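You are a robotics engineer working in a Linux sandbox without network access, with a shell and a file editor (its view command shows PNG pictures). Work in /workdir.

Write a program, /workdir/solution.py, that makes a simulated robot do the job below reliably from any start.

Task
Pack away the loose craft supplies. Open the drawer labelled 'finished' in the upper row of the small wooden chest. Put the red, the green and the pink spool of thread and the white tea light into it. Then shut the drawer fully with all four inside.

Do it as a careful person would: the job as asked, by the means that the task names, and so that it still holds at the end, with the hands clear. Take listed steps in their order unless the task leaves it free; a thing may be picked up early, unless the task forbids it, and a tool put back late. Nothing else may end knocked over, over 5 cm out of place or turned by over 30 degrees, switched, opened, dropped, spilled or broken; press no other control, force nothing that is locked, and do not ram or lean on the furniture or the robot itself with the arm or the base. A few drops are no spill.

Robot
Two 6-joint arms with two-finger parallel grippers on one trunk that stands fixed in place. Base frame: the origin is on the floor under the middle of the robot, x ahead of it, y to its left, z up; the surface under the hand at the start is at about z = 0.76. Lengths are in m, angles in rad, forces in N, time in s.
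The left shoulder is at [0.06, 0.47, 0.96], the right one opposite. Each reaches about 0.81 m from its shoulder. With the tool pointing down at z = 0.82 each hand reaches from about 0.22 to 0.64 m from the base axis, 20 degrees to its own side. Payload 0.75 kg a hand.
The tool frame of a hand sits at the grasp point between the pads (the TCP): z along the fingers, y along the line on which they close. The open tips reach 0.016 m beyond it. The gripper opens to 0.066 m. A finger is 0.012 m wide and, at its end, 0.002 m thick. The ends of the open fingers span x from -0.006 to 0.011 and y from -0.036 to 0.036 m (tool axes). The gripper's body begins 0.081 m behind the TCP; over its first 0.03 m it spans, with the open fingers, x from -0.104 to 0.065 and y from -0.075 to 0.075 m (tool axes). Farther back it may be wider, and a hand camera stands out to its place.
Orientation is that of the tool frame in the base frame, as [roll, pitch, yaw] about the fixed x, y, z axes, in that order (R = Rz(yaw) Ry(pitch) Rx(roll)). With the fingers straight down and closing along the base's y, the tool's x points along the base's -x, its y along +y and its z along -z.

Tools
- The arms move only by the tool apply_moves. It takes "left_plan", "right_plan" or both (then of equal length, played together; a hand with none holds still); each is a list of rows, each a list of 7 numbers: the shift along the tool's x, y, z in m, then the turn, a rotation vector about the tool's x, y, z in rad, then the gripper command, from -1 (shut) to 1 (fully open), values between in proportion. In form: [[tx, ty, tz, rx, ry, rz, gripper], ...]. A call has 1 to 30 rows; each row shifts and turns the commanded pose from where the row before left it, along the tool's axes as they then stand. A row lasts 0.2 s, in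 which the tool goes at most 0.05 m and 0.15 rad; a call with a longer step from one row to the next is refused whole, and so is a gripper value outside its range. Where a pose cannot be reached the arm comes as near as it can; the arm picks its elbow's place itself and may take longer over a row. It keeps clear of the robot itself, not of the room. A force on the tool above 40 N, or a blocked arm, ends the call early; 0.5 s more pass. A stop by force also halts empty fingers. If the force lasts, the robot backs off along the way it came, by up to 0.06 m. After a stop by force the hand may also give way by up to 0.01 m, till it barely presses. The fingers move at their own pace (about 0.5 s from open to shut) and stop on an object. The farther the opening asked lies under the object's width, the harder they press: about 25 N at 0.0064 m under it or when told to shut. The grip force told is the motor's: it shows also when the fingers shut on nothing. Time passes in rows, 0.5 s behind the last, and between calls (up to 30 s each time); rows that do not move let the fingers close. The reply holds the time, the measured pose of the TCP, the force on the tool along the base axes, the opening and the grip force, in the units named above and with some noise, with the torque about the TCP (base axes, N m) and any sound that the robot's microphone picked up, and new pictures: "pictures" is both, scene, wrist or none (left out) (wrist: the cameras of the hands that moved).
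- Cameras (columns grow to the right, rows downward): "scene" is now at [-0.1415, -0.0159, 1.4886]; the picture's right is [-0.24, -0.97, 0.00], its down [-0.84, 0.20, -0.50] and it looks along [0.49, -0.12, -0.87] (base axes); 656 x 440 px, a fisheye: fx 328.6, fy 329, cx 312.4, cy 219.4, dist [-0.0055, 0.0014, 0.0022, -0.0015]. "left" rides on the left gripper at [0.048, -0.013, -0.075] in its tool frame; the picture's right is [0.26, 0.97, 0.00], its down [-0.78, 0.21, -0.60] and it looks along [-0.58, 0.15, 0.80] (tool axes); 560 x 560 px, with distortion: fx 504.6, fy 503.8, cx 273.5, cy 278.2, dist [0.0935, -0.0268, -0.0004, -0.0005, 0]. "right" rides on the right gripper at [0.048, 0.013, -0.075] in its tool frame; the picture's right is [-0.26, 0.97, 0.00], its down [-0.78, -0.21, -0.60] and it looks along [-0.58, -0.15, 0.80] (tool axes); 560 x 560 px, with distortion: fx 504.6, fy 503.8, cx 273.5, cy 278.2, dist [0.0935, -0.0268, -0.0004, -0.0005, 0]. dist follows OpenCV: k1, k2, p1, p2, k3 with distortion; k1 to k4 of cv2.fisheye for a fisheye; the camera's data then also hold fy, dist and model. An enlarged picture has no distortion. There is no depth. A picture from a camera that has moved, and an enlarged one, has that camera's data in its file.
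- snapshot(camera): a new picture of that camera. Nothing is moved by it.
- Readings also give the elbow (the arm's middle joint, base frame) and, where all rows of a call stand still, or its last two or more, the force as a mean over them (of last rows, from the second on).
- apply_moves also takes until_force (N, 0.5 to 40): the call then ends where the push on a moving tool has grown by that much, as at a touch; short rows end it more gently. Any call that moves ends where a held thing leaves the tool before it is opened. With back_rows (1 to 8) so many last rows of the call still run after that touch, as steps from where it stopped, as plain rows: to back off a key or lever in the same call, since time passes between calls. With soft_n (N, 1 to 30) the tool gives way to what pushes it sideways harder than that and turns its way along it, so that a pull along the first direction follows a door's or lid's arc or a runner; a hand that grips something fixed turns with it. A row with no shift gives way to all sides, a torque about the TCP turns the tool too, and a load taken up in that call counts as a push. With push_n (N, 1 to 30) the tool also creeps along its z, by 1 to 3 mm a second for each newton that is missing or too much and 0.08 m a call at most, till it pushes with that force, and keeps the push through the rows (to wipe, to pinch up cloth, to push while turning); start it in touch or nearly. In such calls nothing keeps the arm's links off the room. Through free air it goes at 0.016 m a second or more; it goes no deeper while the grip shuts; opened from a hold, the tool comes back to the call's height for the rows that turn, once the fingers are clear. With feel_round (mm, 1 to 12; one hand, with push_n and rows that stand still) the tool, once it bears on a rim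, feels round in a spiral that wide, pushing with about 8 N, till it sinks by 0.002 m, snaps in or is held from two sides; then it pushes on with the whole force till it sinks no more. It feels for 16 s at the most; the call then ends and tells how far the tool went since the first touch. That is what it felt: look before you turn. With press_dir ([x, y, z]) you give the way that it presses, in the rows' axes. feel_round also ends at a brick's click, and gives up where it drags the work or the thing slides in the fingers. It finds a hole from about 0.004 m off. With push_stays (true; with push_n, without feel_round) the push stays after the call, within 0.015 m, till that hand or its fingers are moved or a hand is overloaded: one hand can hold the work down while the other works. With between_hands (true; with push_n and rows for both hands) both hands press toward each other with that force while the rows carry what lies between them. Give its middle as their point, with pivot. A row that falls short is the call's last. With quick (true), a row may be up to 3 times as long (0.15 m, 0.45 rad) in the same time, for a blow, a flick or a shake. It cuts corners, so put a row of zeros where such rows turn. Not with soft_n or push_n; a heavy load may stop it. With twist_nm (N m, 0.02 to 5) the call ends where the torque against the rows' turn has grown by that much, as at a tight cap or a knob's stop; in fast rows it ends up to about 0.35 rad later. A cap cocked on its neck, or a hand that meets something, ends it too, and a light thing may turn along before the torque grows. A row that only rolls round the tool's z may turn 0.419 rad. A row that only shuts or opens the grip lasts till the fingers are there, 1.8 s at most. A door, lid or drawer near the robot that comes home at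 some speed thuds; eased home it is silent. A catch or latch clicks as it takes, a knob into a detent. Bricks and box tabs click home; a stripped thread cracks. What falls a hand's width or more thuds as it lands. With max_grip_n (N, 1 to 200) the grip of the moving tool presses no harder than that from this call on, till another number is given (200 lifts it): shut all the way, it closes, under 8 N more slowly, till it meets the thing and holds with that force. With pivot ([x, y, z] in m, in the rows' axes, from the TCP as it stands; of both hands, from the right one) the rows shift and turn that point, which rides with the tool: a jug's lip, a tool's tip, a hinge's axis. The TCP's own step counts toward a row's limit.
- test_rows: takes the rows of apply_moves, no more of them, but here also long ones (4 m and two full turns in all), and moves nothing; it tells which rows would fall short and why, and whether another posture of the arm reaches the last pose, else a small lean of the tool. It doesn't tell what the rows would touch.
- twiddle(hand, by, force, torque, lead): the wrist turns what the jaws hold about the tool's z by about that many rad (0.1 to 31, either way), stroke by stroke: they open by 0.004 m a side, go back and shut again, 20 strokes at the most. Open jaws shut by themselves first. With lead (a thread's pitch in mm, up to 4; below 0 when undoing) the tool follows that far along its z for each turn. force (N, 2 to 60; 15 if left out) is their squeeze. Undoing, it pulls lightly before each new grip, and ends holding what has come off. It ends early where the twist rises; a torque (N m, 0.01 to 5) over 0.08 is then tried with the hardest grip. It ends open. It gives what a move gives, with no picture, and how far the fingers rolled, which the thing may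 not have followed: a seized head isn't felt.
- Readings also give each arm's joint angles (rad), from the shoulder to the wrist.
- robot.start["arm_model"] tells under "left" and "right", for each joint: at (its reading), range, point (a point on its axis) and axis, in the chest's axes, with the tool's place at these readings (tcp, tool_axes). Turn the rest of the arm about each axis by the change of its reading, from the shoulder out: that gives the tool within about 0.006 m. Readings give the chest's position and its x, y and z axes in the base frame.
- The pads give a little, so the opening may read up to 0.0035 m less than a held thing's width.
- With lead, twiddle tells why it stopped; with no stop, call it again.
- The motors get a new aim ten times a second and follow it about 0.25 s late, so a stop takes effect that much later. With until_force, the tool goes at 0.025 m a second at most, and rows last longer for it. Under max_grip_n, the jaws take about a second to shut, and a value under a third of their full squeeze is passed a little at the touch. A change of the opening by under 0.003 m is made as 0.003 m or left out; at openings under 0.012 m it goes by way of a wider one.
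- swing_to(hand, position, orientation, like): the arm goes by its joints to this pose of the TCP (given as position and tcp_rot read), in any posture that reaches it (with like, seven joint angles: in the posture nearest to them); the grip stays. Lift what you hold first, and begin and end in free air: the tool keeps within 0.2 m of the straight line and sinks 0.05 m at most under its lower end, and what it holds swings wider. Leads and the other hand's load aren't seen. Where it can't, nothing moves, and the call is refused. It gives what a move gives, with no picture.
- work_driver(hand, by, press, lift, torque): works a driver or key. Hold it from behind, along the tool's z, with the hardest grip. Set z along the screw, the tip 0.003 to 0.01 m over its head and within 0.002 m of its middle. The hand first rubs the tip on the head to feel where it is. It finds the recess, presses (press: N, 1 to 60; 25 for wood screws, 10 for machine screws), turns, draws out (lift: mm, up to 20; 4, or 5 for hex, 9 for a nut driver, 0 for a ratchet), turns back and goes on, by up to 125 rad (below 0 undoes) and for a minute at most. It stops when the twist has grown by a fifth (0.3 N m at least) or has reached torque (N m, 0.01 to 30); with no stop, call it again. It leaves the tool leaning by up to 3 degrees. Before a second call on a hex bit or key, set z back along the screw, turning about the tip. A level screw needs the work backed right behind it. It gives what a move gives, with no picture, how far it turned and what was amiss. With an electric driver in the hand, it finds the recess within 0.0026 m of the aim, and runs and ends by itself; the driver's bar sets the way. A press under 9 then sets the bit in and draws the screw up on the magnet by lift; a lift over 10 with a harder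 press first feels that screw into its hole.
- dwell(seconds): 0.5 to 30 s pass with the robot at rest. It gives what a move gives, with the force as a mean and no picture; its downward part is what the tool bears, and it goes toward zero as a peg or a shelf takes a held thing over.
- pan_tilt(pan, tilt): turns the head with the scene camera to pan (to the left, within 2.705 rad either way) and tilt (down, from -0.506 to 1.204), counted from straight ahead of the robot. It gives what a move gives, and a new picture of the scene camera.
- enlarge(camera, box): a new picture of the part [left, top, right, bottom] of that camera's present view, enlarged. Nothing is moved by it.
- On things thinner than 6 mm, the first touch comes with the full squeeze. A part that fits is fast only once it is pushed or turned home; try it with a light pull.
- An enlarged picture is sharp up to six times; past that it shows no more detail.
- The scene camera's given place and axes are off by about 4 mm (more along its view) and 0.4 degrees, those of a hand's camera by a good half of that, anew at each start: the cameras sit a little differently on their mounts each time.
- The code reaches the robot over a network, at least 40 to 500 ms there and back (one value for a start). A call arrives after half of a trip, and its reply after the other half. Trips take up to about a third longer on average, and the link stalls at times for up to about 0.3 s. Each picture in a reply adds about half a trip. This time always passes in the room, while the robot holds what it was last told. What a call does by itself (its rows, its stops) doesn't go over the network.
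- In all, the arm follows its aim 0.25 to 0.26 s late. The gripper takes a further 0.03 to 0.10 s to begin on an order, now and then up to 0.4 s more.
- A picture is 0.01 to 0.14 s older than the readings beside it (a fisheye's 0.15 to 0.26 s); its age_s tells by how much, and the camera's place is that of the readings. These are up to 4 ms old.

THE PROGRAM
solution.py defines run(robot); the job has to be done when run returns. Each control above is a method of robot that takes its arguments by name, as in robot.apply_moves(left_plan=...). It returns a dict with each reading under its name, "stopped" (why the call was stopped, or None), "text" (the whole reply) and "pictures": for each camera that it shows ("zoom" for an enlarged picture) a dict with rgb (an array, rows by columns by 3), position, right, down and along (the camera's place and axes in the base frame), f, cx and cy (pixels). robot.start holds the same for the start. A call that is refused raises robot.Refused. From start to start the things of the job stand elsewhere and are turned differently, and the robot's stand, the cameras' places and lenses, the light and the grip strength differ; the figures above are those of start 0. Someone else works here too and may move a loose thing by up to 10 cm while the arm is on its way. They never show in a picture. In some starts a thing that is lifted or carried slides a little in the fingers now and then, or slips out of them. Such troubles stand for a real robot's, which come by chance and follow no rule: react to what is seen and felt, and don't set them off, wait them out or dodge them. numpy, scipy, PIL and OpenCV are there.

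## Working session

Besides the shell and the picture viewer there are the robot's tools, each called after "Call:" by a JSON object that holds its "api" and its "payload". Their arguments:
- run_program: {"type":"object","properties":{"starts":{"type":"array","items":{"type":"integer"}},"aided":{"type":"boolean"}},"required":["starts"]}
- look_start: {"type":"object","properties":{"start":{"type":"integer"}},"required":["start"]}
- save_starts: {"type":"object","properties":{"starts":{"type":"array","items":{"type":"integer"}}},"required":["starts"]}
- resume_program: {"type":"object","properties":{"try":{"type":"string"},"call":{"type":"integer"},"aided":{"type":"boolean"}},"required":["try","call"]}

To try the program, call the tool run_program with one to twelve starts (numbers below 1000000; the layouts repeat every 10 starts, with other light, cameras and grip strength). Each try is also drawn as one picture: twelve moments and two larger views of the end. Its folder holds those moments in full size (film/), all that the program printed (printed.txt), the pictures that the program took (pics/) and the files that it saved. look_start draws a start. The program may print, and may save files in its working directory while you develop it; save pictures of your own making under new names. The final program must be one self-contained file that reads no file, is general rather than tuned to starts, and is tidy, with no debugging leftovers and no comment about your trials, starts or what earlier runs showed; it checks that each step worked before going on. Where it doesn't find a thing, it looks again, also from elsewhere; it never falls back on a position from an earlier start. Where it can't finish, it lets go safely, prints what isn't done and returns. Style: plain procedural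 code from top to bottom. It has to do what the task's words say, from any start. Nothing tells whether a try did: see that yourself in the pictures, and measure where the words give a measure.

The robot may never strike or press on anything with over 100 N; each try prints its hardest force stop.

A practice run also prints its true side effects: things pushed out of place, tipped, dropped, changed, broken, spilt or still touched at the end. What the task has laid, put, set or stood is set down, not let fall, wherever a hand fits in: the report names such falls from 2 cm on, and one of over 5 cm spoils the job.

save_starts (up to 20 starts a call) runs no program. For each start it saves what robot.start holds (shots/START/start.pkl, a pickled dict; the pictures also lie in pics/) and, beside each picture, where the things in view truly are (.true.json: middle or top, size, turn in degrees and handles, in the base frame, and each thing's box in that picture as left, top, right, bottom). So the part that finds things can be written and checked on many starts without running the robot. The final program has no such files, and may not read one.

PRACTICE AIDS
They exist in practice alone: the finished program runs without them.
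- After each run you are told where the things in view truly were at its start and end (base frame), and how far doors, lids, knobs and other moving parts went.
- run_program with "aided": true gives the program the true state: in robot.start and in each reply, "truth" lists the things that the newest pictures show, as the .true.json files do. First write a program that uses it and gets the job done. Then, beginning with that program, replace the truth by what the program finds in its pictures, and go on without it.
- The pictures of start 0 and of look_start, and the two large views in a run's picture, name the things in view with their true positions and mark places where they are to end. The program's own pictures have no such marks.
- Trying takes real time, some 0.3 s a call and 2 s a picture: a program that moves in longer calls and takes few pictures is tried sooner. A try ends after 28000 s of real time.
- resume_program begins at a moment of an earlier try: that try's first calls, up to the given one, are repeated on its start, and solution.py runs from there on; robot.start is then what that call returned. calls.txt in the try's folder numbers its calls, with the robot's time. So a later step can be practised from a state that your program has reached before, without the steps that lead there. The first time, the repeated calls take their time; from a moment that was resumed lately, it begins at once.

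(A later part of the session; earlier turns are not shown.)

```bash
cd /workdir && cat src/2_vision.py src/9_run.py
```

```text
# Pictures

def make_view(picture):
    """A picture's camera, and its colours measured from those of the wood."""
    rgb = cv2.GaussianBlur(picture['rgb'].astype(np.float32), (0, 0), 1.0) + 4
    red, green, blue = np.moveaxis(np.log(rgb), 2, 0)
    warm, cool = red - green, blue - green
    wood = (cool < -0.2) & (cool > -0.7) & (warm > -0.05) & (warm < 0.5) & (rgb[..., 1] > 70) & (rgb[..., 0] < 250)
    if wood.sum() < 2000:
        wood = rgb[..., 1] >= np.median(rgb[..., 1])
    warm, cool = warm - np.median(warm[wood]), cool - np.median(cool[wood])
    return {'eye': np.array(picture['position']), 'axes': np.column_stack([picture[k] for k in ('right', 'down', 'along')]),
            'focus': np.array([picture['f'], picture.get('fy', picture['f'])]), 'centre': np.array([picture['cx'], picture['cy']]),
            'lens': picture.get('dist', [0.0] * 4), 'fisheye': picture.get('model') == 'fisheye', 'hand': None,
            'rgb': picture['rgb'],  #dev
            'paleness': cool, 'redness': warm + 0.45 * cool, 'blue': blue.copy(), 'light': green - np.median(green[wood]),
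            'hidden': np.zeros(green.shape, np.float32)}


def project(view, points):
    local = (points - view['eye']) @ view['axes']
    flat = local[..., :2] / np.maximum(local[..., 2:], 0.01)
    square, lens = np.sum(flat * flat, -1, keepdims=True), view['lens']
    if view['fisheye']:
        radius = np.sqrt(square) + 1e-12
        angle = np.arctan(radius)
        scale = angle / radius * (1 + sum(k * angle ** (2 * i + 2) for i, k in enumerate(lens)))
    else:
        square = np.minimum(square, 1.5)
        scale = 1 + lens[0] * square + lens[1] * square ** 2
    return flat * scale * view['focus'] + view['centre']


def sample(image, pixels, outside=0.0):
    flat = pixels.reshape(-1, pixels.shape[-2], 2).astype(np.float32)
    parts = [cv2.remap(image, flat[i:i + 30000], None, cv2.INTER_LINEAR, borderValue=outside) for i in range(0, len(flat), 30000)]
    return np.concatenate(parts).reshape(pixels.shape[:-1])


def cover(image, pixels):
    cv2.fillConvexPoly(image, cv2.convexHull(np.clip(pixels, -5000, 5000).astype(np.int32)), 1.0)


def corrected(job, view, state=None):
    """The view with its camera where it truly is."""
    state = job['state'] if state is None else state
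    if view['hand'] is None:
        error = state[HEAD_ERROR]
        return dict(view, eye=view['eye'] + view['axes'] @ error[3:], axes=view['axes'] @ turn(error[:3]))
    position, rotation = true_pose(job, view['hand'], view['angles'], state)
    position, rotation = position + state[LOOK_ERROR][3:], turn(state[LOOK_ERROR][:3]) @ rotation
    return dict(view, eye=position + rotation @ view['eye'], axes=rotation @ view['axes'])


def finger_tip(gap, depth):
    """The corners of a finger's outline, from its tip back by depth, in the tool frame."""
    near, far = np.array([0.0089, gap / 2, 0.016]), np.array([-0.0015, gap / 2, 0.016])
    return np.array([near + depth * np.array([0.135, 0.65, -1]), near, far, far + depth * np.array([-0.355, 0.097, -1])])


def hand_view(job, hand):
    """A new picture of the hand's camera, placed in the tool frame, with the fingers masked."""
    arm = job[hand]
    reply = send(job, hand, [[0] * 6 + [arm['grip']]], pictures='wrist')
    view = make_view(reply['pictures'][hand])
    rotation = Rotation.from_euler('xyz', reply[hand + '_tcp_rot']).as_matrix()
    view.update(hand=hand, angles=arm['angles'], axes=rotation.T @ view['axes'],
                eye=rotation.T @ (view['eye'] - reply[hand + '_position']) + arm['mount'])
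    if arm['measured']:
        mask_fingers(view, arm['gap'])
    return view


def mask_fingers(view, gap):
    corners = np.vstack([finger_tip(gap, 0.06), [[0.022, gap / 2 + 0.006, -0.044]]])
    for side in (1, -1):
        cover(view['hidden'], project(view, corners * [1, side, 1]))
    view['hidden'] = cv2.dilate(view['hidden'], np.ones((7, 7)))


def aim_head(job, pan, tilt):
    job['head'] = make_view(job['robot'].pan_tilt(pan=pan, tilt=tilt)['pictures']['scene'])


def head_view(job, point, half):
    """An enlarged picture of the head camera, half pixels to each side of the point."""
    size = np.array(job['head']['light'].shape[::-1])
    middle = np.clip(project(job['head'], np.array(point)), half, size - half)
    box = [int(x) for x in np.r_[middle - half, middle + half]]
    return make_view(job['robot'].enlarge(camera='scene', box=box)['pictures']['zoom'])


# Outlines

def outward(loops):
    along = unit(np.roll(loops, -1, -2) - np.roll(loops, 1, -2))
    normals = np.stack([along[..., 1], -along[..., 0]], -1)
    return normals * np.sign(np.sum(normals * (loops - loops.mean(-2, keepdims=True)), (-2, -1), keepdims=True))


def polygon(corners, counts):
    """Points along a closed polygon, and which of them lie clear of its corners."""
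    sides = [np.linspace(a, b, n, endpoint=False) for a, b, n in zip(corners, np.roll(corners, -1, 0), counts)]
    return np.vstack(sides), np.concatenate([np.arange(n) > 0 for n in counts]).astype(float)


def contrast(view, feature, inner, outer, signs, most):
    """How far the feature falls from the inner to the outer pixels, summed over an outline."""
    free = sample(view['hidden'], inner, 1.0) + sample(view['hidden'], outer, 1.0) < 0.01
    return np.sum(np.clip((sample(feature, inner) - sample(feature, outer)) * signs, -most, most) * free, -1)


def fit_outline(view, feature, outline, signs, mean, covariance, ranges, least, start=None):
    """Fit the values that outline() turns into loops of pixels to the feature's edges.

    signs is 1 where the feature is higher inside, -1 where it is lower and 0 for unused points.
    Gives the values, their covariance, the number of points on an edge and their share of those in view.
    """
    root, signs = np.linalg.cholesky(covariance), signs.ravel()
    x = np.zeros(len(mean)) if start is None else np.linalg.solve(root, start - mean)
    for width in ranges:
        loops = outline(mean + root @ x)
        pixels, normals = loops.reshape(-1, 2), outward(loops).reshape(-1, 2)
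        steps = np.arange(-width - 1.5, width + 1.6, 0.5)
        lines = pixels[:, None] + normals[:, None] * steps[:, None]
        profiles, blocked = sample(feature, lines) * signs[:, None], sample(view['hidden'], lines, 1.0) > 0.01
        falls = (profiles[:, :-6] - profiles[:, 6:]) * ~(blocked[:, :-6] | blocked[:, 6:])
        steps = steps[3:-3]
        best = np.argmax(falls * (1 - 0.4 * (steps / width) ** 2), 1)
        peaks = falls[np.arange(len(pixels)), best]
        weights = np.maximum(falls - 0.6 * peaks[:, None], 0) * (np.abs(steps - steps[best, None]) < 2.6)
        offsets = weights @ steps / np.maximum(weights.sum(1), 1e-9)
        seen = (signs != 0) & ~blocked[:, len(steps) // 2:len(steps) // 2 + 7].any(1)
        found = seen & (peaks > least)
        slopes = np.stack([np.sum((outline(mean + root @ (x + 0.01 * e)).reshape(-1, 2) - pixels) * normals, 1) / 0.01
                           for e in np.eye(len(x))], 1)
        change = np.zeros(len(x))
        for scale in (width, width / 2, width / 4, width / 4):
            weights = found / (1 + ((offsets - slopes @ change) / max(scale, 1.0)) ** 2) ** 2 / 2
            information = slopes.T @ (slopes * weights[:, None]) + np.eye(len(x))
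            change = np.linalg.solve(information, slopes.T @ (weights * offsets) - x)
        x = x + change
    hits = int(np.sum(found & (np.abs(offsets - slopes @ change) < 0.5 * width)))
    note_fit(view, outline(mean + root @ x), pixels + normals * offsets[:, None], found, np.abs(offsets - slopes @ change) < 0.5 * width)  #dev
    return mean + root @ x, root @ np.linalg.inv(information) @ root.T, hits, hits / max(seen.sum(), 1)


def measure_mount(job, view):
    """Find where the hand's camera truly sits, from the outline of the open fingers."""
    arm = job[view['hand']]
    loop, signs = polygon(finger_tip(arm['gap'], 0.02), (10, 8, 10, 4))
    loops, signs = np.array([loop, loop * [1, -1, 1]]), np.tile(-signs * (np.arange(32) < 28), 2)
    shift, _, _, share = fit_outline(view, view['light'], lambda x: project(view, loops - x), signs,
                                     np.zeros(3), np.eye(3) * 0.003 ** 2, (30, 15, 8, 4), 0.15)
    note('mount', np.round(shift * 1000, 1), share)  #dev
    if share > 0.6:
        arm['mount'], arm['measured'], view['eye'] = shift, True, view['eye'] + shift
        mask_fingers(view, arm['gap'])


# The chest

def front_outlines(state, eye):
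    """The outlines of the six labels and the six knobs as seen from the eye, and their signs."""
    origin, axes = chest_frame(state)
    fronts = CELLS - np.outer(state[DRAWN_OUT], [1, 0, 0])
    label, label_signs = polygon(LABEL_HALF * [[0, -1, -1], [0, 1, -1], [0, 1, 1], [0, -1, 1]], (11, 5, 11, 5))
    sight = unit(fronts + KNOB - (eye - origin) @ axes)
    across = unit(np.cross(sight, UP))
    angles = np.linspace(0, 2 * np.pi, 32, endpoint=False)[:, None]
    normals = across[:, None] * np.cos(angles) + np.cross(sight, across)[:, None] * np.sin(angles)
    knobs = KNOB + 0.0045 * normals + 0.0052 * unit(normals * [0, 1, 1]) + 0.0006 * np.tanh(normals * [8, 0, 0])
    loops = np.concatenate([fronts[:, None] + LABEL + label, fronts[:, None] + knobs])
    return origin + loops @ axes.T, np.vstack([np.tile(label_signs, (6, 1)), -1.0 * (normals[..., 0] < 0.25)])


def front_pixels(job, view, state):
    view = corrected(job, view, state)
    return project(view, front_outlines(state, view['eye'])[0])


def front_signs(job, view, state):
    """The signs of the front's outlines, without the points that the open drawer hides."""
    view = corrected(job, view, state)
    points, signs = front_outlines(state, view['eye'])
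    if job['drawer'] is not None and state[DRAWN_OUT][job['drawer']] > 0.01:
        shade = np.zeros_like(view['hidden'])
        corners = itertools.product((0, -0.009 - state[DRAWN_OUT][job['drawer']]), (-0.061, 0.061), (0.007, 0.097))
        cover(shade, project(view, at_cell(job, np.array(list(corners)))))
        others = np.arange(12) % 6 != job['drawer']
        signs[others] *= sample(shade, project(view, points))[others] < 0.5
    return signs


def front_contrast(view, loops, signs):
    normals = outward(loops)
    size = np.sum((loops - loops.mean(-2, keepdims=True)) * normals, -1).min(-1)[..., None, None]
    inner, outer = [(loops + share * size * normals)[..., ::2, :] for share in (-0.4, 0.5)]
    return inner.reshape(*loops.shape[:-3], -1, 2), outer.reshape(*loops.shape[:-3], -1, 2), signs[:, ::2].ravel()


def fit_front(job, view, guess, least_hits=60):
    """Measure the chest's front in this view, from a guess of the state, and learn from it."""
    def outline(state):
        return front_pixels(job, view, state)

    known = job['state'], job['covariance']
    state = fit_outline(view, view['paleness'], outline, front_signs(job, view, guess), *known, (16, 10, 6), 0.05, guess)[0]
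    state, covariance, hits, share = fit_outline(view, view['blue'], outline, front_signs(job, view, state), *known, (5, 3, 3), 0.06, state)
    note('front', view['hand'], hits, round(share, 2), 'look', np.round(state[LOOK_ERROR] / LOOK_DOUBT, 1), 'out', np.round(state[DRAWN_OUT] * 1000, 1))  #dev
    if hits < least_hits or share < 0.7:
        return False
    state[LOOK_ERROR], covariance[LOOK_ERROR], covariance[:, LOOK_ERROR] = 0, 0, 0
    covariance[LOOK_ERROR, LOOK_ERROR] = np.diag(np.square(LOOK_DOUBT))
    job['state'], job['covariance'] = state, (covariance + covariance.T) / 2
    return True


def measure_front(job, view):
    """Search a hand camera's view for the chest's front, shifted and rolled, then fit it."""
    hand, state = view['hand'], job['state']
    doubt = np.sqrt(np.diag(job['covariance'])[JOINT_ERRORS[hand]][5])
    grid = np.arange(-20, 21) * (4.0 if doubt > 0.03 else 2.0)
    shifts = np.stack(np.meshgrid(grid, grid), -1).reshape(-1, 1, 2)
    signs, best = front_signs(job, view, state), (-np.inf,)
    for roll in np.arange(-6, 7) * 0.03 if doubt > 0.03 else [0.0]:
        guess = state.copy()
        guess[JOINT_ERRORS[hand]][5] += roll
        loops = front_pixels(job, view, guess)
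        inner, outer, used = front_contrast(view, loops, signs)
        scores = contrast(view, view['paleness'], inner + shifts, outer + shifts, used, 0.2)
        if scores.max() > best[0]:
            best = scores.max(), guess, loops + shifts[np.argmax(scores)]
    _, guess, wanted = best
    visible = (sample(view['hidden'], wanted, 1.0) < 0.01) & (signs != 0)
    if visible.sum() < 40:
        return False
    root, pixels = np.linalg.cholesky(job['covariance']), front_pixels(job, view, guess)[visible]
    slopes = np.stack([(front_pixels(job, view, guess + 0.01 * e)[visible] - pixels).ravel() / 0.01 for e in root.T], 1)
    change = np.linalg.solve(slopes.T @ slopes + 400 * np.eye(len(root)), slopes.T @ (wanted[visible] - pixels).ravel())
    return fit_front(job, view, guess + root @ change)


def search_front(job, view, state, xs, ys, yaws):
    """Of these places of the chest, the one at which its labels and knobs stand out most."""
    seen, state, best = corrected(job, view), state.copy(), (-np.inf,)
    for x, yaw in itertools.product(xs, yaws):
        state[CHEST] = x, 0.0, table_height(job), yaw
        points, signs = front_outlines(state, seen['eye'] - [0, np.mean(ys), 0])
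        loops = project(seen, points[None, :, ::2] + np.outer(ys, [0, 1, 0])[:, None, None])
        scores = contrast(view, view['paleness'], *front_contrast(view, loops, signs[:, ::2]), 0.2)
        if scores.max() > best[0]:
            best = scores.max(), (x, ys[np.argmax(scores)], table_height(job), yaw)
    return best[1]


def find_chest(job):
    """Search the table for the six labels and knobs, looking in several directions if need be."""
    for pan in (0.05, 0.45, -0.35):
        aim_head(job, pan, 0.85)
        middle = job['head']['eye'][:2] + 0.6 * np.array([np.cos(pan), np.sin(pan)])
        view = head_view(job, [*middle, TABLE + 0.05], 170)
        places = np.arange(0.42, 0.68, 0.006), middle[1] + np.arange(-0.36, 0.36, 0.006), np.arange(-3, 4) * 0.07
        job['state'][CHEST] = search_front(job, view, job['state'], *places)
        if fit_front(job, head_view(job, job['state'][CHEST][:3] + 0.09 * UP, 75), job['state'], 160):
            return
    raise RuntimeError('the chest of drawers was not found')


def doubt_chest(job, out, spread):
    """Allow for the chest having been nudged by about spread, and for its drawer standing about out."""
    i, doubt = DRAWN_OUT.start + job['drawer'], np.zeros(len(DOUBT))
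    job['state'][i], job['covariance'][i], job['covariance'][:, i] = out, 0, 0
    doubt[CHEST], doubt[i] = (spread, spread, 0, 4 * spread), 0.005
    job['covariance'] += np.diag(doubt ** 2)


def measure_drawer(job):
    """Measure with the head camera where the chest stands now and how far the drawer is out."""
    view = head_view(job, at_cell(job, [-0.04, -0.8 * CELLS[job['drawer']][1], -0.01]), 90)
    for spread in (0.001, 0.015):
        state, outs, scores = job['state'].copy(), np.arange(0, DRAWER_TRAVEL + 0.004, 0.002), []
        if spread > 0.001:
            x, y, _, yaw = state[CHEST]
            grid = np.arange(-15, 16) * 0.004
            state[CHEST] = search_front(job, view, state, x + grid, y + grid, yaw + 5 * grid[::2])
        own = np.arange(12) % 6 == job['drawer']
        signs = front_outlines(state, view['eye'])[1][own]
        for out in outs:
            state[DRAWN_OUT][job['drawer']] = out
            scores.append(contrast(view, view['paleness'], *front_contrast(view, front_pixels(job, view, state)[own], signs), 0.2))
        state[DRAWN_OUT][job['drawer']] = outs[np.argmax(scores)]
        doubt_chest(job, outs[np.argmax(scores)], spread)
        if max(scores) > 1.0 and fit_front(job, view, state, 140):
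            return
    raise RuntimeError('the drawer could not be made out')


def read_labels(job):
    """Choose the drawer of the upper row whose label reads 'finished'."""
    word = np.array([[letter == '#' for letter in line] for line in WORD], np.float32)
    word = cv2.GaussianBlur(word, (0, 0), 0.8)
    y, z = np.meshgrid(np.arange(0.028, -0.028, -0.0006), np.arange(0.0084, -0.0085, -0.0006))
    origin, axes = chest_frame(job['state'])
    likeness = []
    for cell in CELLS[:3]:
        view = corrected(job, head_view(job, origin + axes @ (cell + LABEL), 55))
        label = origin + (cell + LABEL + np.stack([0 * y, y, z], -1)) @ axes.T
        ink = -sample(view['light'], project(view, label))
        note_ink(ink)  #dev
        likeness.append(cv2.matchTemplate(ink, word, cv2.TM_CCOEFF_NORMED).max())
    note('labels', np.round(likeness, 2))  #dev
    if max(likeness) < 0.72:
        raise RuntimeError("no drawer of the upper row reads 'finished'")
    job['drawer'] = int(np.argmax(likeness))


# The things

def thing_outline(name, middle, axis, eye):
    """The outline of a tea light's wax or of a spool's visible thread, and its signs."""
    if name == TEA_LIGHT:
        shape, signs = np.c_[np.linspace(0, 2 * np.pi, 44, endpoint=False), np.full(44, 0.0073), np.full(44, 0.019)], np.ones(44)
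    else:
        parts = [((-1.2, -0.016, 0.0125), (1.2, -0.016, 0.0125), 12), ((1.47, -0.015, 0.0125), (1.47, 0.005, 0.0125), 10),
                 ((0.95, 0.016, 0.014), (-0.95, 0.016, 0.014), 12), ((-1.47, 0.005, 0.0125), (-1.47, -0.015, 0.0125), 10)]
        shape = np.vstack([np.linspace(a, b, n) for a, b, n in parts])
        signs = np.concatenate([np.r_[0, np.ones(n - 2), 0] for _, _, n in parts])
    sight = eye - middle
    axis = axis * np.where(np.sum(axis * sight, -1, keepdims=True) < 0, -1, 1)
    across = unit(np.cross(axis, sight))[..., None, :]
    axis, (angle, along, radius) = axis[..., None, :], shape.T[..., None]
    return middle[..., None, :] + along * axis + radius * (np.cos(angle) * np.cross(across, axis) + np.sin(angle) * across), signs


def likeness_to(view, name):
    """For each pixel, from 0 to 1, how much its colour is the thing's."""
    def rise(values, low, high):
        return np.clip((values - low) / (high - low), 0, 1)

    redness, paleness = view['redness'], view['paleness']
    if name == TEA_LIGHT:
        return rise(paleness, 0.04, 0.3) * rise(-np.abs(redness), -0.3, -0.15) * rise(view['light'], -1.2, -0.7)
    if name == 'green spool':
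        return rise(-redness, 0.08, 0.5)
    red = cv2.blur(rise(redness - paleness, 0.5, 0.7), (3, 3))
    near_red = cv2.dilate(red, np.ones((9, 9)), iterations=3 if view['hand'] else 1)
    if name == 'pink spool':
        return rise(redness, 0.08, 0.42) * rise(paleness, 0.0, 0.12) * (1 - near_red)
    return rise(redness, 0.1, 0.6) * near_red


def fit_thing(view, name, likeness, middle, axis, doubt, width):
    """Fit a thing's middle and axis; doubt gives their spreads, 3 for each."""
    def outline(x):
        return project(view, thing_outline(name, x[:3], turn(x[3:]) @ axis, view['eye'])[0])

    signs = thing_outline(name, middle, axis, view['eye'])[1]
    ranges = [max(share * width, 3.0) for share in (1, 0.6, 0.35, 0.25)]
    x, _, hits, share = fit_outline(view, likeness, outline, signs, np.r_[middle, 0, 0, 0], np.diag(np.square(doubt)), ranges, 0.12)
    return {'middle': x[:3], 'axis': turn(x[3:]) @ axis, 'hits': hits, 'share': share}


def best_match(view, name, likeness, middles, axes, doubts):
    """Try the thing at all these places, and fit the likeliest few. None if none of them fits well."""
    points, signs = thing_outline(name, middles, axes, view['eye'])
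    loops = project(view, points[:, signs > 0][:, ::2])
    centres = loops.mean(1, keepdims=True)
    scores = contrast(view, likeness, centres + 0.75 * (loops - centres), centres + 1.3 * (loops - centres), 1.0, 0.7)
    fits = []
    for _ in range(4):
        i = np.argmax(scores)
        if scores[i] < 3:
            break
        width = 0.005 * view['focus'][0] / np.linalg.norm(middles[i] - view['eye'])
        fits.append(fit_thing(view, name, likeness, middles[i], axes[i], doubts[i], width))
        scores[(np.linalg.norm(middles - middles[i], axis=1) < 0.015) & (np.abs(axes @ axes[i]) > 0.8)] = 0
    note_match(view, name, fits)  #dev
    fits = [fit for fit in fits if fit['share'] > 0.7 and fit['hits'] >= 16]
    return max(fits, key=lambda fit: fit['hits'] * fit['share']) if fits else None


def find_thing(job, view, name, around, within, floor):
    """Look for a thing that stands or lies on a surface of this height, near a point."""
    view, (radius, height, _) = corrected(job, view), THINGS[name]
    likeness = likeness_to(view, name)
    x, y = [around[i] + np.arange(-within[i], within[i], 0.003) for i in (0, 1)]
    places = np.stack(np.meshgrid(x, y, [floor]), -1).reshape(-1, 3)
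    ways = [(UP, height / 2, [0.004, 0.004, 0.002, 0.01, 0.01, 0.01])]
    if name != TEA_LIGHT:
        ways += [(turn([0, 0, yaw])[:, 0], radius, [0.004, 0.004, 0.002, 0.01, 0.01, 0.3]) for yaw in np.arange(8) * np.pi / 8]
    size = int(0.016 * view['focus'][0] / max(np.linalg.norm(around - view['eye']), 0.1))
    likely = cv2.dilate(cv2.blur(likeness, (size // 3 + 1,) * 2), np.ones((size, size)))
    tries = [(middle, axis, doubt) for axis, lift, doubt in ways
             for middle in (places + lift * UP)[sample(likely, project(view, places + lift * UP)[:, None])[:, 0] > 0.45]]
    return best_match(view, name, likeness, *map(np.array, zip(*tries))) if tries else None


# The job

def prepare(robot):
    job = {'robot': robot, 'state': np.zeros(len(DOUBT)), 'covariance': np.diag(DOUBT ** 2), 'drawer': None, 'placer': None,
           'things': {}, 'stowed': {}, 'calibrated': set(), 'failures': 0, 'chance': np.random.default_rng(0)}
    job['state'][DRAWN_OUT], job['state'][CHEST][2] = 0.0005, TABLE
    for hand in SIDE:
        job[hand] = describe_arm(robot.start, hand)
    take_readings(job, robot.start)
    _STATE['job'] = job  #dev
    return job


def run(robot):
    job = prepare(robot)
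    try:
        for hand in SIDE:
            park(job, hand)
        find_chest(job)
        read_labels(job)
        hand = job['placer'] = 'left' if at_cell(job, np.zeros(3))[1] > -0.02 else 'right'
        survey(job)
        calibrate(job, hand)
        survey(job)
        clear_the_way(job)
        for name in THINGS:
            stow(job, hand, name)
        shut_drawer(job, hand)
        print('In the drawer:', list(job['stowed']))
    except RuntimeError as trouble:
        print('Not done:', trouble)
```

```bash
cd /workdir && cat src/3_plan.py; cat dev/devlib.py dev/n.sh dev/wp.py dev/load.py dev/build.py
```

```text
# Room for the hand

def frame_points(first, second):
    """Points along the edges of a block between two sections, each (x from, x to, y from, y to, z)."""
    ends = [np.array([(x0, y0, z), (x1, y0, z), (x1, y1, z), (x0, y1, z)]) for x0, x1, y0, y1, z in (first, second)]
    edges = [*zip(*ends), *zip(ends[0], np.roll(ends[0], 1, 0))]
    return np.vstack([np.linspace(a, b, int(np.linalg.norm(b - a) / 0.007) + 2) for a, b in edges])


def hand_points(hand, gap, load=None):
    """Points on the fingers, the rail, the cameras' mounts, the wrist and the load, in the tool frame."""
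    def section(depth):
        return -0.002 - 0.37 * depth, 0.009 + 0.27 * depth, gap / 2, gap / 2 + 0.002 + 0.41 * depth, 0.016 - depth

    depths = (0.0, 0.02, 0.035, 0.05, 0.065, 0.07)
    finger = [frame_points(section(a), section(b)) for a, b in zip(depths, depths[1:])]
    finger.append(frame_points(section(0.07), (-0.02, 0.02, gap / 2, gap / 2 + 0.026, -0.075)))
    blocks = [(-0.022, 0.022, -0.075, 0.075, -0.075, -0.105), (0.038, 0.062, -0.023, -0.003, -0.071, -0.094),
              (-0.115, -0.063, -0.022, 0.022, -0.092, -0.135), (-0.035, 0.035, -0.035, 0.035, -0.13, -0.235)]
    body = [frame_points((*block[:4], block[4]), (*block[:4], block[5])) for block in blocks]
    points = np.vstack(finger + [part * [1, -1, 1] for part in finger] + body) * [1, SIDE[hand], 1]
    if load is None:
        return points
    radius, height, _ = THINGS[load['name']]
    ring = turn(np.outer(np.arange(16) * np.pi / 8, load['axis'])) @ unit(np.cross(load['axis'], [0, 1, 0])) * radius
    return np.vstack([points] + [load['middle'] + ring + share * height * load['axis'] for share in np.linspace(-0.5, 0.5, 5)])


def obstacles(job, without=None, out=None):
    """Table and chest as boxes (from and to in x, y, z) and the things as cylinders, in the chest's frame."""
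    origin, axes = chest_frame(job['state'])
    outs = job['state'][DRAWN_OUT].copy()
    outs[job['drawer']] = outs[job['drawer']] if out is None else out
    x, y, z = front = CELLS[job['drawer']] - [outs[job['drawer']], 0, 0]
    boxes = [(-1, 1, -2, 2, -0.1, -0.006), (0, 0.17, -0.196, y - 0.06, 0, 0.2), (0, 0.17, y + 0.06, 0.196, 0, 0.2),
             (0, 0.17, -0.196, 0.196, 0.192, 0.2), (0, 0.17, -0.196, 0.196, 0, z), (x, 0, y - 0.057, y + 0.057, z, z + 0.003),
             (x, x + 0.16, y + 0.052, y + 0.06, z, z + 0.067), (x, x + 0.16, y - 0.06, y - 0.052, z, z + 0.067),
             (x + 0.153, x + 0.17, y - 0.06, y + 0.06, z, z + 0.067)]
    for (_, y, z), x in zip(CELLS, -outs):
        boxes += [(x - 0.008, x, y - 0.058, y + 0.058, z + 0.012, z + 0.094), (x - 0.03, x, y - 0.01, y + 0.01, z + 0.029, z + 0.049)]
    cylinders = [(name, (thing['middle'] - origin) @ axes, thing['axis'] @ axes) for name, thing in job['things'].items()]
    cylinders += [(name, front + thing['middle'], thing['axis']) for name, thing in job['stowed'].items()]
    return np.array(boxes, np.float32), [cylinder for cylinder in cylinders if cylinder[0] != without]


def room(job, points, poses, solids, enough=0.03):
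    """For each pose, the least distance from these points of the tool frame to the solids."""
    def distance(beyond):
        return (np.sqrt(np.sum(np.maximum(beyond, 0) ** 2, 0)) + np.minimum(beyond.max(0), 0)).min(1, initial=enough)

    def near(low, high):
        return placed[..., np.all((most > low - enough) & (least < high + enough), 1)]

    origin, axes = chest_frame(job['state'])
    placed = (axes.T @ poses[1]).astype(np.float32) @ points.T.astype(np.float32)
    placed = np.moveaxis(placed + ((poses[0] - origin) @ axes).astype(np.float32)[..., None], 1, 0)
    least, most = placed.min(1, initial=np.inf).T, placed.max(1, initial=-np.inf).T
    rooms = []
    for box in solids[0]:
        part = near(box[0::2], box[1::2])
        rooms.append(distance(np.maximum(box[0::2, None, None] - part, part - box[1::2, None, None])))
    for name, middle, axis in solids[1]:
        part = near(middle - 0.025, middle + 0.025) - middle[:, None, None]
        along = np.tensordot(axis, part, 1)
        across = np.sqrt(np.maximum(np.sum(part ** 2, 0) - along ** 2, 0))
        rooms.append(distance(np.array([across - THINGS[name][0], np.abs(along) - THINGS[name][1] / 2])))
    return np.min(rooms, 0)


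def route(job, hand, goal):
    """Poses that lead to the goal in straight moves with room all round, or None."""
    arm, start, solids = job[hand], true_pose(job, hand), obstacles(job)
    points = hand_points(hand, arm['gap'], arm['load'])
    tight = room(job, points, stacked([start, goal]), solids)

    def clear(first, second):
        poses = blend(first, second, np.linspace(0, 1, int(span(first, second) / 0.012) + 2))
        if not in_reach(job, hand, poses, REACH + 0.004)[1:].all():
            return False
        wanted = [least + 0.2 * np.linalg.norm(poses[0] - end[0], axis=1) for least, end in zip(tight, (start, goal))]
        return bool(np.all(room(job, points, poses, solids) > np.minimum(np.minimum(*wanted), 0.022) - 0.003))

    if clear(start, goal):
        return [goal]
    positions, rotations = blend(start, goal, np.clip(job['chance'].uniform(-0.2, 1.2, 600), 0, 1))
    stops = positions + job['chance'].normal([-0.03, 0, 0.02], 0.06, (600, 3)), turn(job['chance'].normal(0, 0.2, (600, 3))) @ rotations
    usable = (stops[0][:, 0] > 0.24) & in_reach(job, hand, stops) & (room(job, points, stops, solids) > 0.025)
    firsts, lasts = [], []
    for stop in sorted(itertools.compress(zip(*stops), usable), key=lambda stop: span(start, stop) + span(stop, goal)):
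        from_start, to_goal = clear(start, stop), clear(stop, goal)
        if from_start and to_goal:
            return [stop, goal]
        firsts += [stop] * from_start
        lasts += [stop] * to_goal
        if min(len(firsts), len(lasts)) > 12:
            break
    pairs = sorted(itertools.product(firsts, lasts), key=lambda p: span(start, p[0]) + span(*p) + span(p[1], goal))
    return next(([*pair, goal] for pair in pairs[:150] if clear(*pair)), None)


def backed(poses, way):
    """The poses drawn back by this way in the tool's frame."""
    return poses[0] - poses[1] @ way, poses[1]


def approach(hand, poses):
    """A far and a near pose before a grasp, from which the hand's camera sees the place."""
    return backed(poses, [-0.022, 0.005 * SIDE[hand], 0.095]), backed(poses, [-0.007, 0.0, 0.04])


def open_gap(name):
    return 2 * THINGS[name][0] + 0.024


def plan_on_table(job, hand, name, point, tilts, offset=PADS, out=None, yaws=None):
    """The best pose that has offset (tool frame) at the point, or None. The first tilt is the one wanted."""
    bearing = np.arctan2(*(point - job[hand]['points'][1])[1::-1])
    yaws = np.arange(-9, 10) * 0.15 if yaws is None else (np.array(yaws) - bearing + np.pi) % (2 * np.pi) - np.pi
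    yaw, tilt = [part.ravel() for part in np.meshgrid(yaws, tilts)]
    rotations = attitude(bearing + yaw, tilt)
    poses = point - rotations @ offset, rotations
    steps, points, solids = [poses, *approach(hand, poses)], hand_points(hand, open_gap(name)), obstacles(job, name, out)
    usable = np.all([in_reach(job, hand, step) for step in steps], 0) & (np.abs(yaw) < 2.0)
    if not usable.any():
        return None
    rooms = np.min([room(job, points, step, solids, 0.015) for step in steps], 0)
    costs = 0.03 * np.abs(tilt - tilts[0]) + 0.003 * np.abs(yaw) + 0.1 * np.maximum(stretch(job, hand, poses) - 0.56, 0)
    costs += job['chance'].normal(0, 0.002 * job['failures'], len(costs))
    usable &= rooms >= 0.006
    best = np.argmax(rooms - costs + usable)
    return (poses[0][best], poses[1][best]) if usable[best] else None


def askew(load, rotations):
    return np.arccos(np.minimum(np.abs((rotations @ load['axis'])[..., 2]), 1.0))


def load_depth(load, rotations):
    """How far the load reaches below its middle."""
    radius, height, _ = THINGS[load['name']]
    return height / 2 * np.cos(askew(load, rotations)) + radius * np.sin(askew(load, rotations))


def loose_gap(name):
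    return 2 * THINGS[name][0] + 0.006


def plan_in_drawer(job, hand, load):
    """The poses that take the load from above the drawer to its berth, and the least room on that way.

    A setting is the load's x and y in the drawer, its height over the floor, and the hand's yaw, tilt and lean.
    The berth is chosen first, then the way out of it, step by step.
    """
    points, solids = hand_points(hand, loose_gap(load['name']), load), obstacles(job)
    mirror = np.array([1, SIDE[hand], 1, SIDE[hand], 1, SIDE[hand]])

    def poses_of(settings):
        settings = settings * mirror
        rotations = facing_chest(job, *settings[:, 3:].T)
        middles = at_drawer(job, settings[:, :3] + np.outer(DRAWER_FLOOR + load_depth(load, rotations), UP))
        return middles - rotations @ load['middle'], rotations

    def improve(start, spread, weights, enough, rounds):
        best = start
        for share in 0.65 ** np.arange(rounds):
            settings = np.vstack([best, best + share * np.array(spread) * job['chance'].normal(size=(150, 6))])
            settings[:, 2] = np.maximum(settings[:, 2], 0)
            poses, costs = poses_of(settings), np.linalg.norm((settings - start) * weights, axis=1)
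            rooms = room(job, points, poses, solids, enough) - np.maximum(stretch(job, hand, poses) - REACH + 0.002, 0)
            rooms -= 0.05 * ~in_reach(job, hand, poses, 1.0)
            if not way:
                costs += 0.04 * askew(load, poses[1]) ** 2
            elif start[2] < 0.025 and way[-1][0][2] < 0.015:
                costs += 1.5 * np.abs(np.sum((poses[0] - poses_of(way[0][0][None])[0]) * poses[1][..., 1], 1))
            i = np.argmax(rooms + 2 * np.minimum(rooms - 0.003, 0) - costs)
            best = settings[i]
        return best, rooms[i]

    way, setting = [], np.insert(BERTHS[load['name']], 2, 0.0)
    way.append(improve(setting, [0.008, 0.008, 0.003, 0.15, 0.12, 0.08], [0.45, 0.25, 0.7, 0.003, 0.001, 0.003], 0.007, 8))
    while way[-1][0][2] < 0.068:
        setting = way[-1][0].copy()
        if setting[0] > 0.1 and setting[2] < 0.02:
            setting[0], setting[2], spread = setting[0] - 0.01, max(setting[2], 0.006), [0, 0.003, 0.002, 0.04, 0.07, 0.04]
        else:
            setting[2], spread = setting[2] + 0.012, [0.004, 0.003, 0, 0.04, 0.05, 0.04]
        way.append(improve(setting, spread, [0.2, 0.2, 0.2, 0.01, 0.01, 0.01], 0.01 + 0.1 * setting[2], 5))
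    settings, rooms = stacked(way[::-1])
    note('  way', load['name'][:5], np.round(settings[-1], 3), np.round(settings[0], 2), np.round(rooms * 1000).astype(int))  #dev
    return list(zip(*poses_of(settings))), rooms.min()


def stands(thing):
    return abs(thing['axis'][2]) > 0.7


def grip_point(name, thing):
    return thing['middle'] + UP * (THINGS[name][2] if stands(thing) else 0.002)


def plan_grasp(job, hand, name, tilts, out=None):
    thing = job['things'][name]
    yaws = None if stands(thing) else np.arctan2(thing['axis'][1], thing['axis'][0]) + np.array([0, np.pi])
    return plan_on_table(job, hand, name, grip_point(name, thing), tilts, out=out, yaws=yaws)


def load_of(name, thing, pose):
    """The thing in the frame of the tool that holds it."""
    return {'name': name, 'middle': pose[1].T @ (thing['middle'] - pose[0]) * [1, 0, 1], 'axis': unit(pose[1].T @ thing['axis'] * [1, 0, 1])}


def berth_tilts(name):
    return BERTHS[name][3] + np.array([0.0, -0.08, 0.08])


def bare(job, point):
    """Whether the last survey shows nothing but wood round this point of the table."""
    view, grid = corrected(job, job['survey']), np.arange(-0.045, 0.046, 0.003)
    pixels = project(view, point + np.stack([*np.meshgrid(grid, grid), np.zeros((len(grid),) * 2)], -1))
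    odd = (np.abs(sample(view['redness'], pixels, 1.0)) > 0.15) | (sample(view['paleness'], pixels) > 0.2)
    return np.mean(odd | (sample(view['light'], pixels) < -0.7)) < 0.005


def plan_setting(job, hand, load, near):
    """The pose that sets the load on a bare place, upright if it can be, where the drawer's hand takes it well."""
    name, placer = load['name'], job['placer']
    tilt = np.arctan(load['axis'][0] / load['axis'][2])
    if not -0.9 < tilt < 1.1:
        tilt = (tilt % np.pi) - np.pi / 2
    tilt = np.clip(tilt, -0.7, 0.9)
    lift = load_depth(load, attitude(0.0, tilt))
    places = [at_cell(job, [x, SIDE[placer] * y, 0]) * [1, 1, 0] + table_height(job) * UP
              for x, y in itertools.product(np.arange(-0.26, -0.14, 0.025), np.arange(-0.18, 0.3, 0.03))]
    others = [thing['middle'] for other, thing in job['things'].items() if other != name]
    fallback = None
    for place in sorted(places, key=lambda place: np.linalg.norm(place - near)):
        if all(np.linalg.norm(place - middle) > 0.085 for middle in others) and bare(job, place):
            setting = plan_on_table(job, hand, name, place + lift * UP, [tilt], load['middle'])
            point = place + (THINGS[name][1] / 2 + THINGS[name][2]) * UP
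            taking = setting and plan_on_table(job, placer, name, point, berth_tilts(name)[:1], out=DRAWER_TRAVEL)
            if taking and stretch(job, placer, taking) < 0.565:
                return setting
            fallback = fallback or setting
    return fallback

# ---- dev only
import pickle as _pk, time as _tm, os as _os
np.set_printoptions(precision=4, suppress=True, linewidth=200)
_LOG=[]; _NOTES=[]; _FITS=[]; _STATE={'job':None,'calls':0,'t':0}
def note(*a): _NOTES.append(f"[{_STATE['calls']:3d} t={_STATE['t']:.0f}] "+' '.join(str(x) for x in a))
_MOVES=[]
def note_move(job,hand,goal,reply,before,after):
    _MOVES.append((_STATE['calls'],hand,before,after,job[hand]['angles'],job[hand]['load'] is not None))
    p,R=true_pose(job,hand)
    note('   move',hand[0],np.round(goal[0],3),'err',np.round((p-goal[0])*1000,1),'rot',round(np.degrees(np.linalg.norm(turn_between(R,goal[1]))),1),'F',round(float(np.linalg.norm(reply[hand+'_ft_force']))) if reply else None,'gap',job[hand]['gap'],'q5',job[hand]['angles'][4])
def note_fit(view,loops,pts,found,hit): _FITS.append((_STATE['calls'],view['rgb'],view['hidden'],loops,pts,found,hit))
def note_match(view,name,fits):
    fits=sorted(fits,key=lambda f:-f['hits']*f['share'])
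    note('  match' if view['hand'] else '    survey',name[:5],*[f"{np.round(f['middle'],4)} az{f['axis'][2]:.2f} {f['hits']} {f['share']:.2f}" for f in fits[:1]],*[f"({f['hits']} {f['share']:.2f})" for f in fits[1:2]])
_INK=[]
def note_ink(ink): _INK.append(ink)
class _Rec:
    def __init__(s,robot): s.r=robot; s.start=robot.start; s.Refused=robot.Refused; _LOG.append(('start',{},robot.start))
    def __getattr__(s,name):
        def call(**kw):
            o=getattr(s.r,name)(**kw); _LOG.append((name,kw,o)); _STATE['calls']+=1; _STATE['t']=o.get('time',_STATE['t']); return o
        return call
_run=run
def run(robot):
    t=_tm.process_time()
    try: _run(_Rec(robot))
    finally:
        note('cpu',round(_tm.process_time()-t,1))
        if not _os.environ.get('REPLAY'):
            _pk.dump(_LOG,open('log.pkl','wb')); _pk.dump(_MOVES,open('moves.pkl','wb')); open('notes.txt','w').write('\n'.join(_NOTES)+'\n')
#!/bin/bash
# compact notes: dev/n.sh rundir
grep -v -e '   move' -e '    survey' -e 'chest search' -e labels $1/notes.txt | cut -c1-170
# wrist pictures of a run: wp.py rundir from to [size cols]; prints truth
import sys,pickle,cv2,numpy as np
d,a,b=sys.argv[1],int(sys.argv[2]),int(sys.argv[3]); size=int(sys.argv[4]) if len(sys.argv)>4 else 330; cols=int(sys.argv[5]) if len(sys.argv)>5 else 4
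L=pickle.load(open(d+'/log.pkl','rb')); ims=[]
for i,(m,kw,o) in enumerate(L):
    if a<=i<=b:
        for k,p in (o.get('pictures') or {}).items():
            if k in('left','right') or (k=='zoom' and len(sys.argv)>6):
                im=cv2.resize(p['rgb'][...,::-1],(size,size),interpolation=cv2.INTER_AREA); im=im[::-1,::-1].copy() if k!='zoom' else im
                cv2.putText(im,str(i),(5,22),0,0.7,(0,255,255),2); ims.append(im)
                print(i,'; '.join(f"{t['name'][:6]} {np.round(np.array(t['centre'])*1000).astype(int).tolist()}"+(f" t{t['tilt']}" if 'tilt' in t else '')+(f" now{t['now']}" if 'now' in t else '') for t in o.get('truth',[]) if t['name'] in('thread spool','tea light','finished drawer','findings chest')))
ims+=[np.zeros_like(ims[0])]*(-len(ims)%cols); cv2.imwrite('view/a.png',np.vstack([np.hstack(ims[i:i+cols]) for i in range(0,len(ims),cols)]))
# exec this for offline work: program + dev helpers
import glob,os,pickle,sys,time
os.environ['REPLAY']='1'
exec(compile(''.join(open(f).read() for f in sorted(glob.glob('/workdir/src/[0-9]*.py')))+open('/workdir/dev/devlib.py').read(),'prog','exec'))
def draw_fit(f,size=None):
    n,rgb,hid,loops,pts,found,hit=f; im=rgb[...,::-1].copy(); im[hid>0]=im[hid>0]*0.7+[50,0,0]
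    for q in loops.reshape(-1,2): cv2.circle(im,tuple(np.int32(np.clip(q,-1e4,1e4)*16)),12,(255,128,0),-1,cv2.LINE_AA,4)
    for q,g,h in zip(pts,found,hit):
        if g: cv2.circle(im,tuple(np.int32(q*16)),20,(0,255,0) if h else (0,0,255),-1,cv2.LINE_AA,4)
    cv2.putText(im,str(n),(5,25),0,0.8,(0,255,255),2)
    return cv2.resize(im,(size,size),interpolation=cv2.INTER_AREA) if size else im
def sheet(ims,cols,out='view/a.png'):
    ims=list(ims); ims+=[np.zeros_like(ims[0])]*(-len(ims)%cols); cv2.imwrite(out,np.vstack([np.hstack(ims[i:i+cols]) for i in range(0,len(ims),cols)]))
class Done(Exception): pass
class Replay:
    Refused=ValueError
    def __init__(s,d): s.L=pickle.load(open(d+'/log.pkl','rb')); s.start=s.L[0][2]; s.i=0
    def __getattr__(s,name):
        def call(**kw):
            s.i+=1
            if s.i>=len(s.L) or s.L[s.i][0]!=name or ('pictures' in kw)!=('pictures' in s.L[s.i][1]): raise Done(f'diverged at {s.i}')
            return s.L[s.i][2]
        return call
def replay(d):
    _NOTES.clear(); _FITS.clear(); _LOG.clear(); _STATE['calls']=0; r=Replay(d)
    try: run(r)
    except Done as e: print(e)
    return r
import sys,glob,re
src=''.join(open(f).read() for f in sorted(glob.glob('/workdir/src/[0-9]*.py')))
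if len(sys.argv)>1 and sys.argv[1]=='final':
    src=''.join(l for l in src.splitlines(True) if not l.rstrip().endswith('#dev'))
else:
    if len(sys.argv)>1: src+=open(sys.argv[1]).read()
    src+=open('/workdir/dev/devlib.py').read()
open('/workdir/solution.py','w').write(src); compile(src,'solution.py','exec'); print(len(src.splitlines()),'lines')
```

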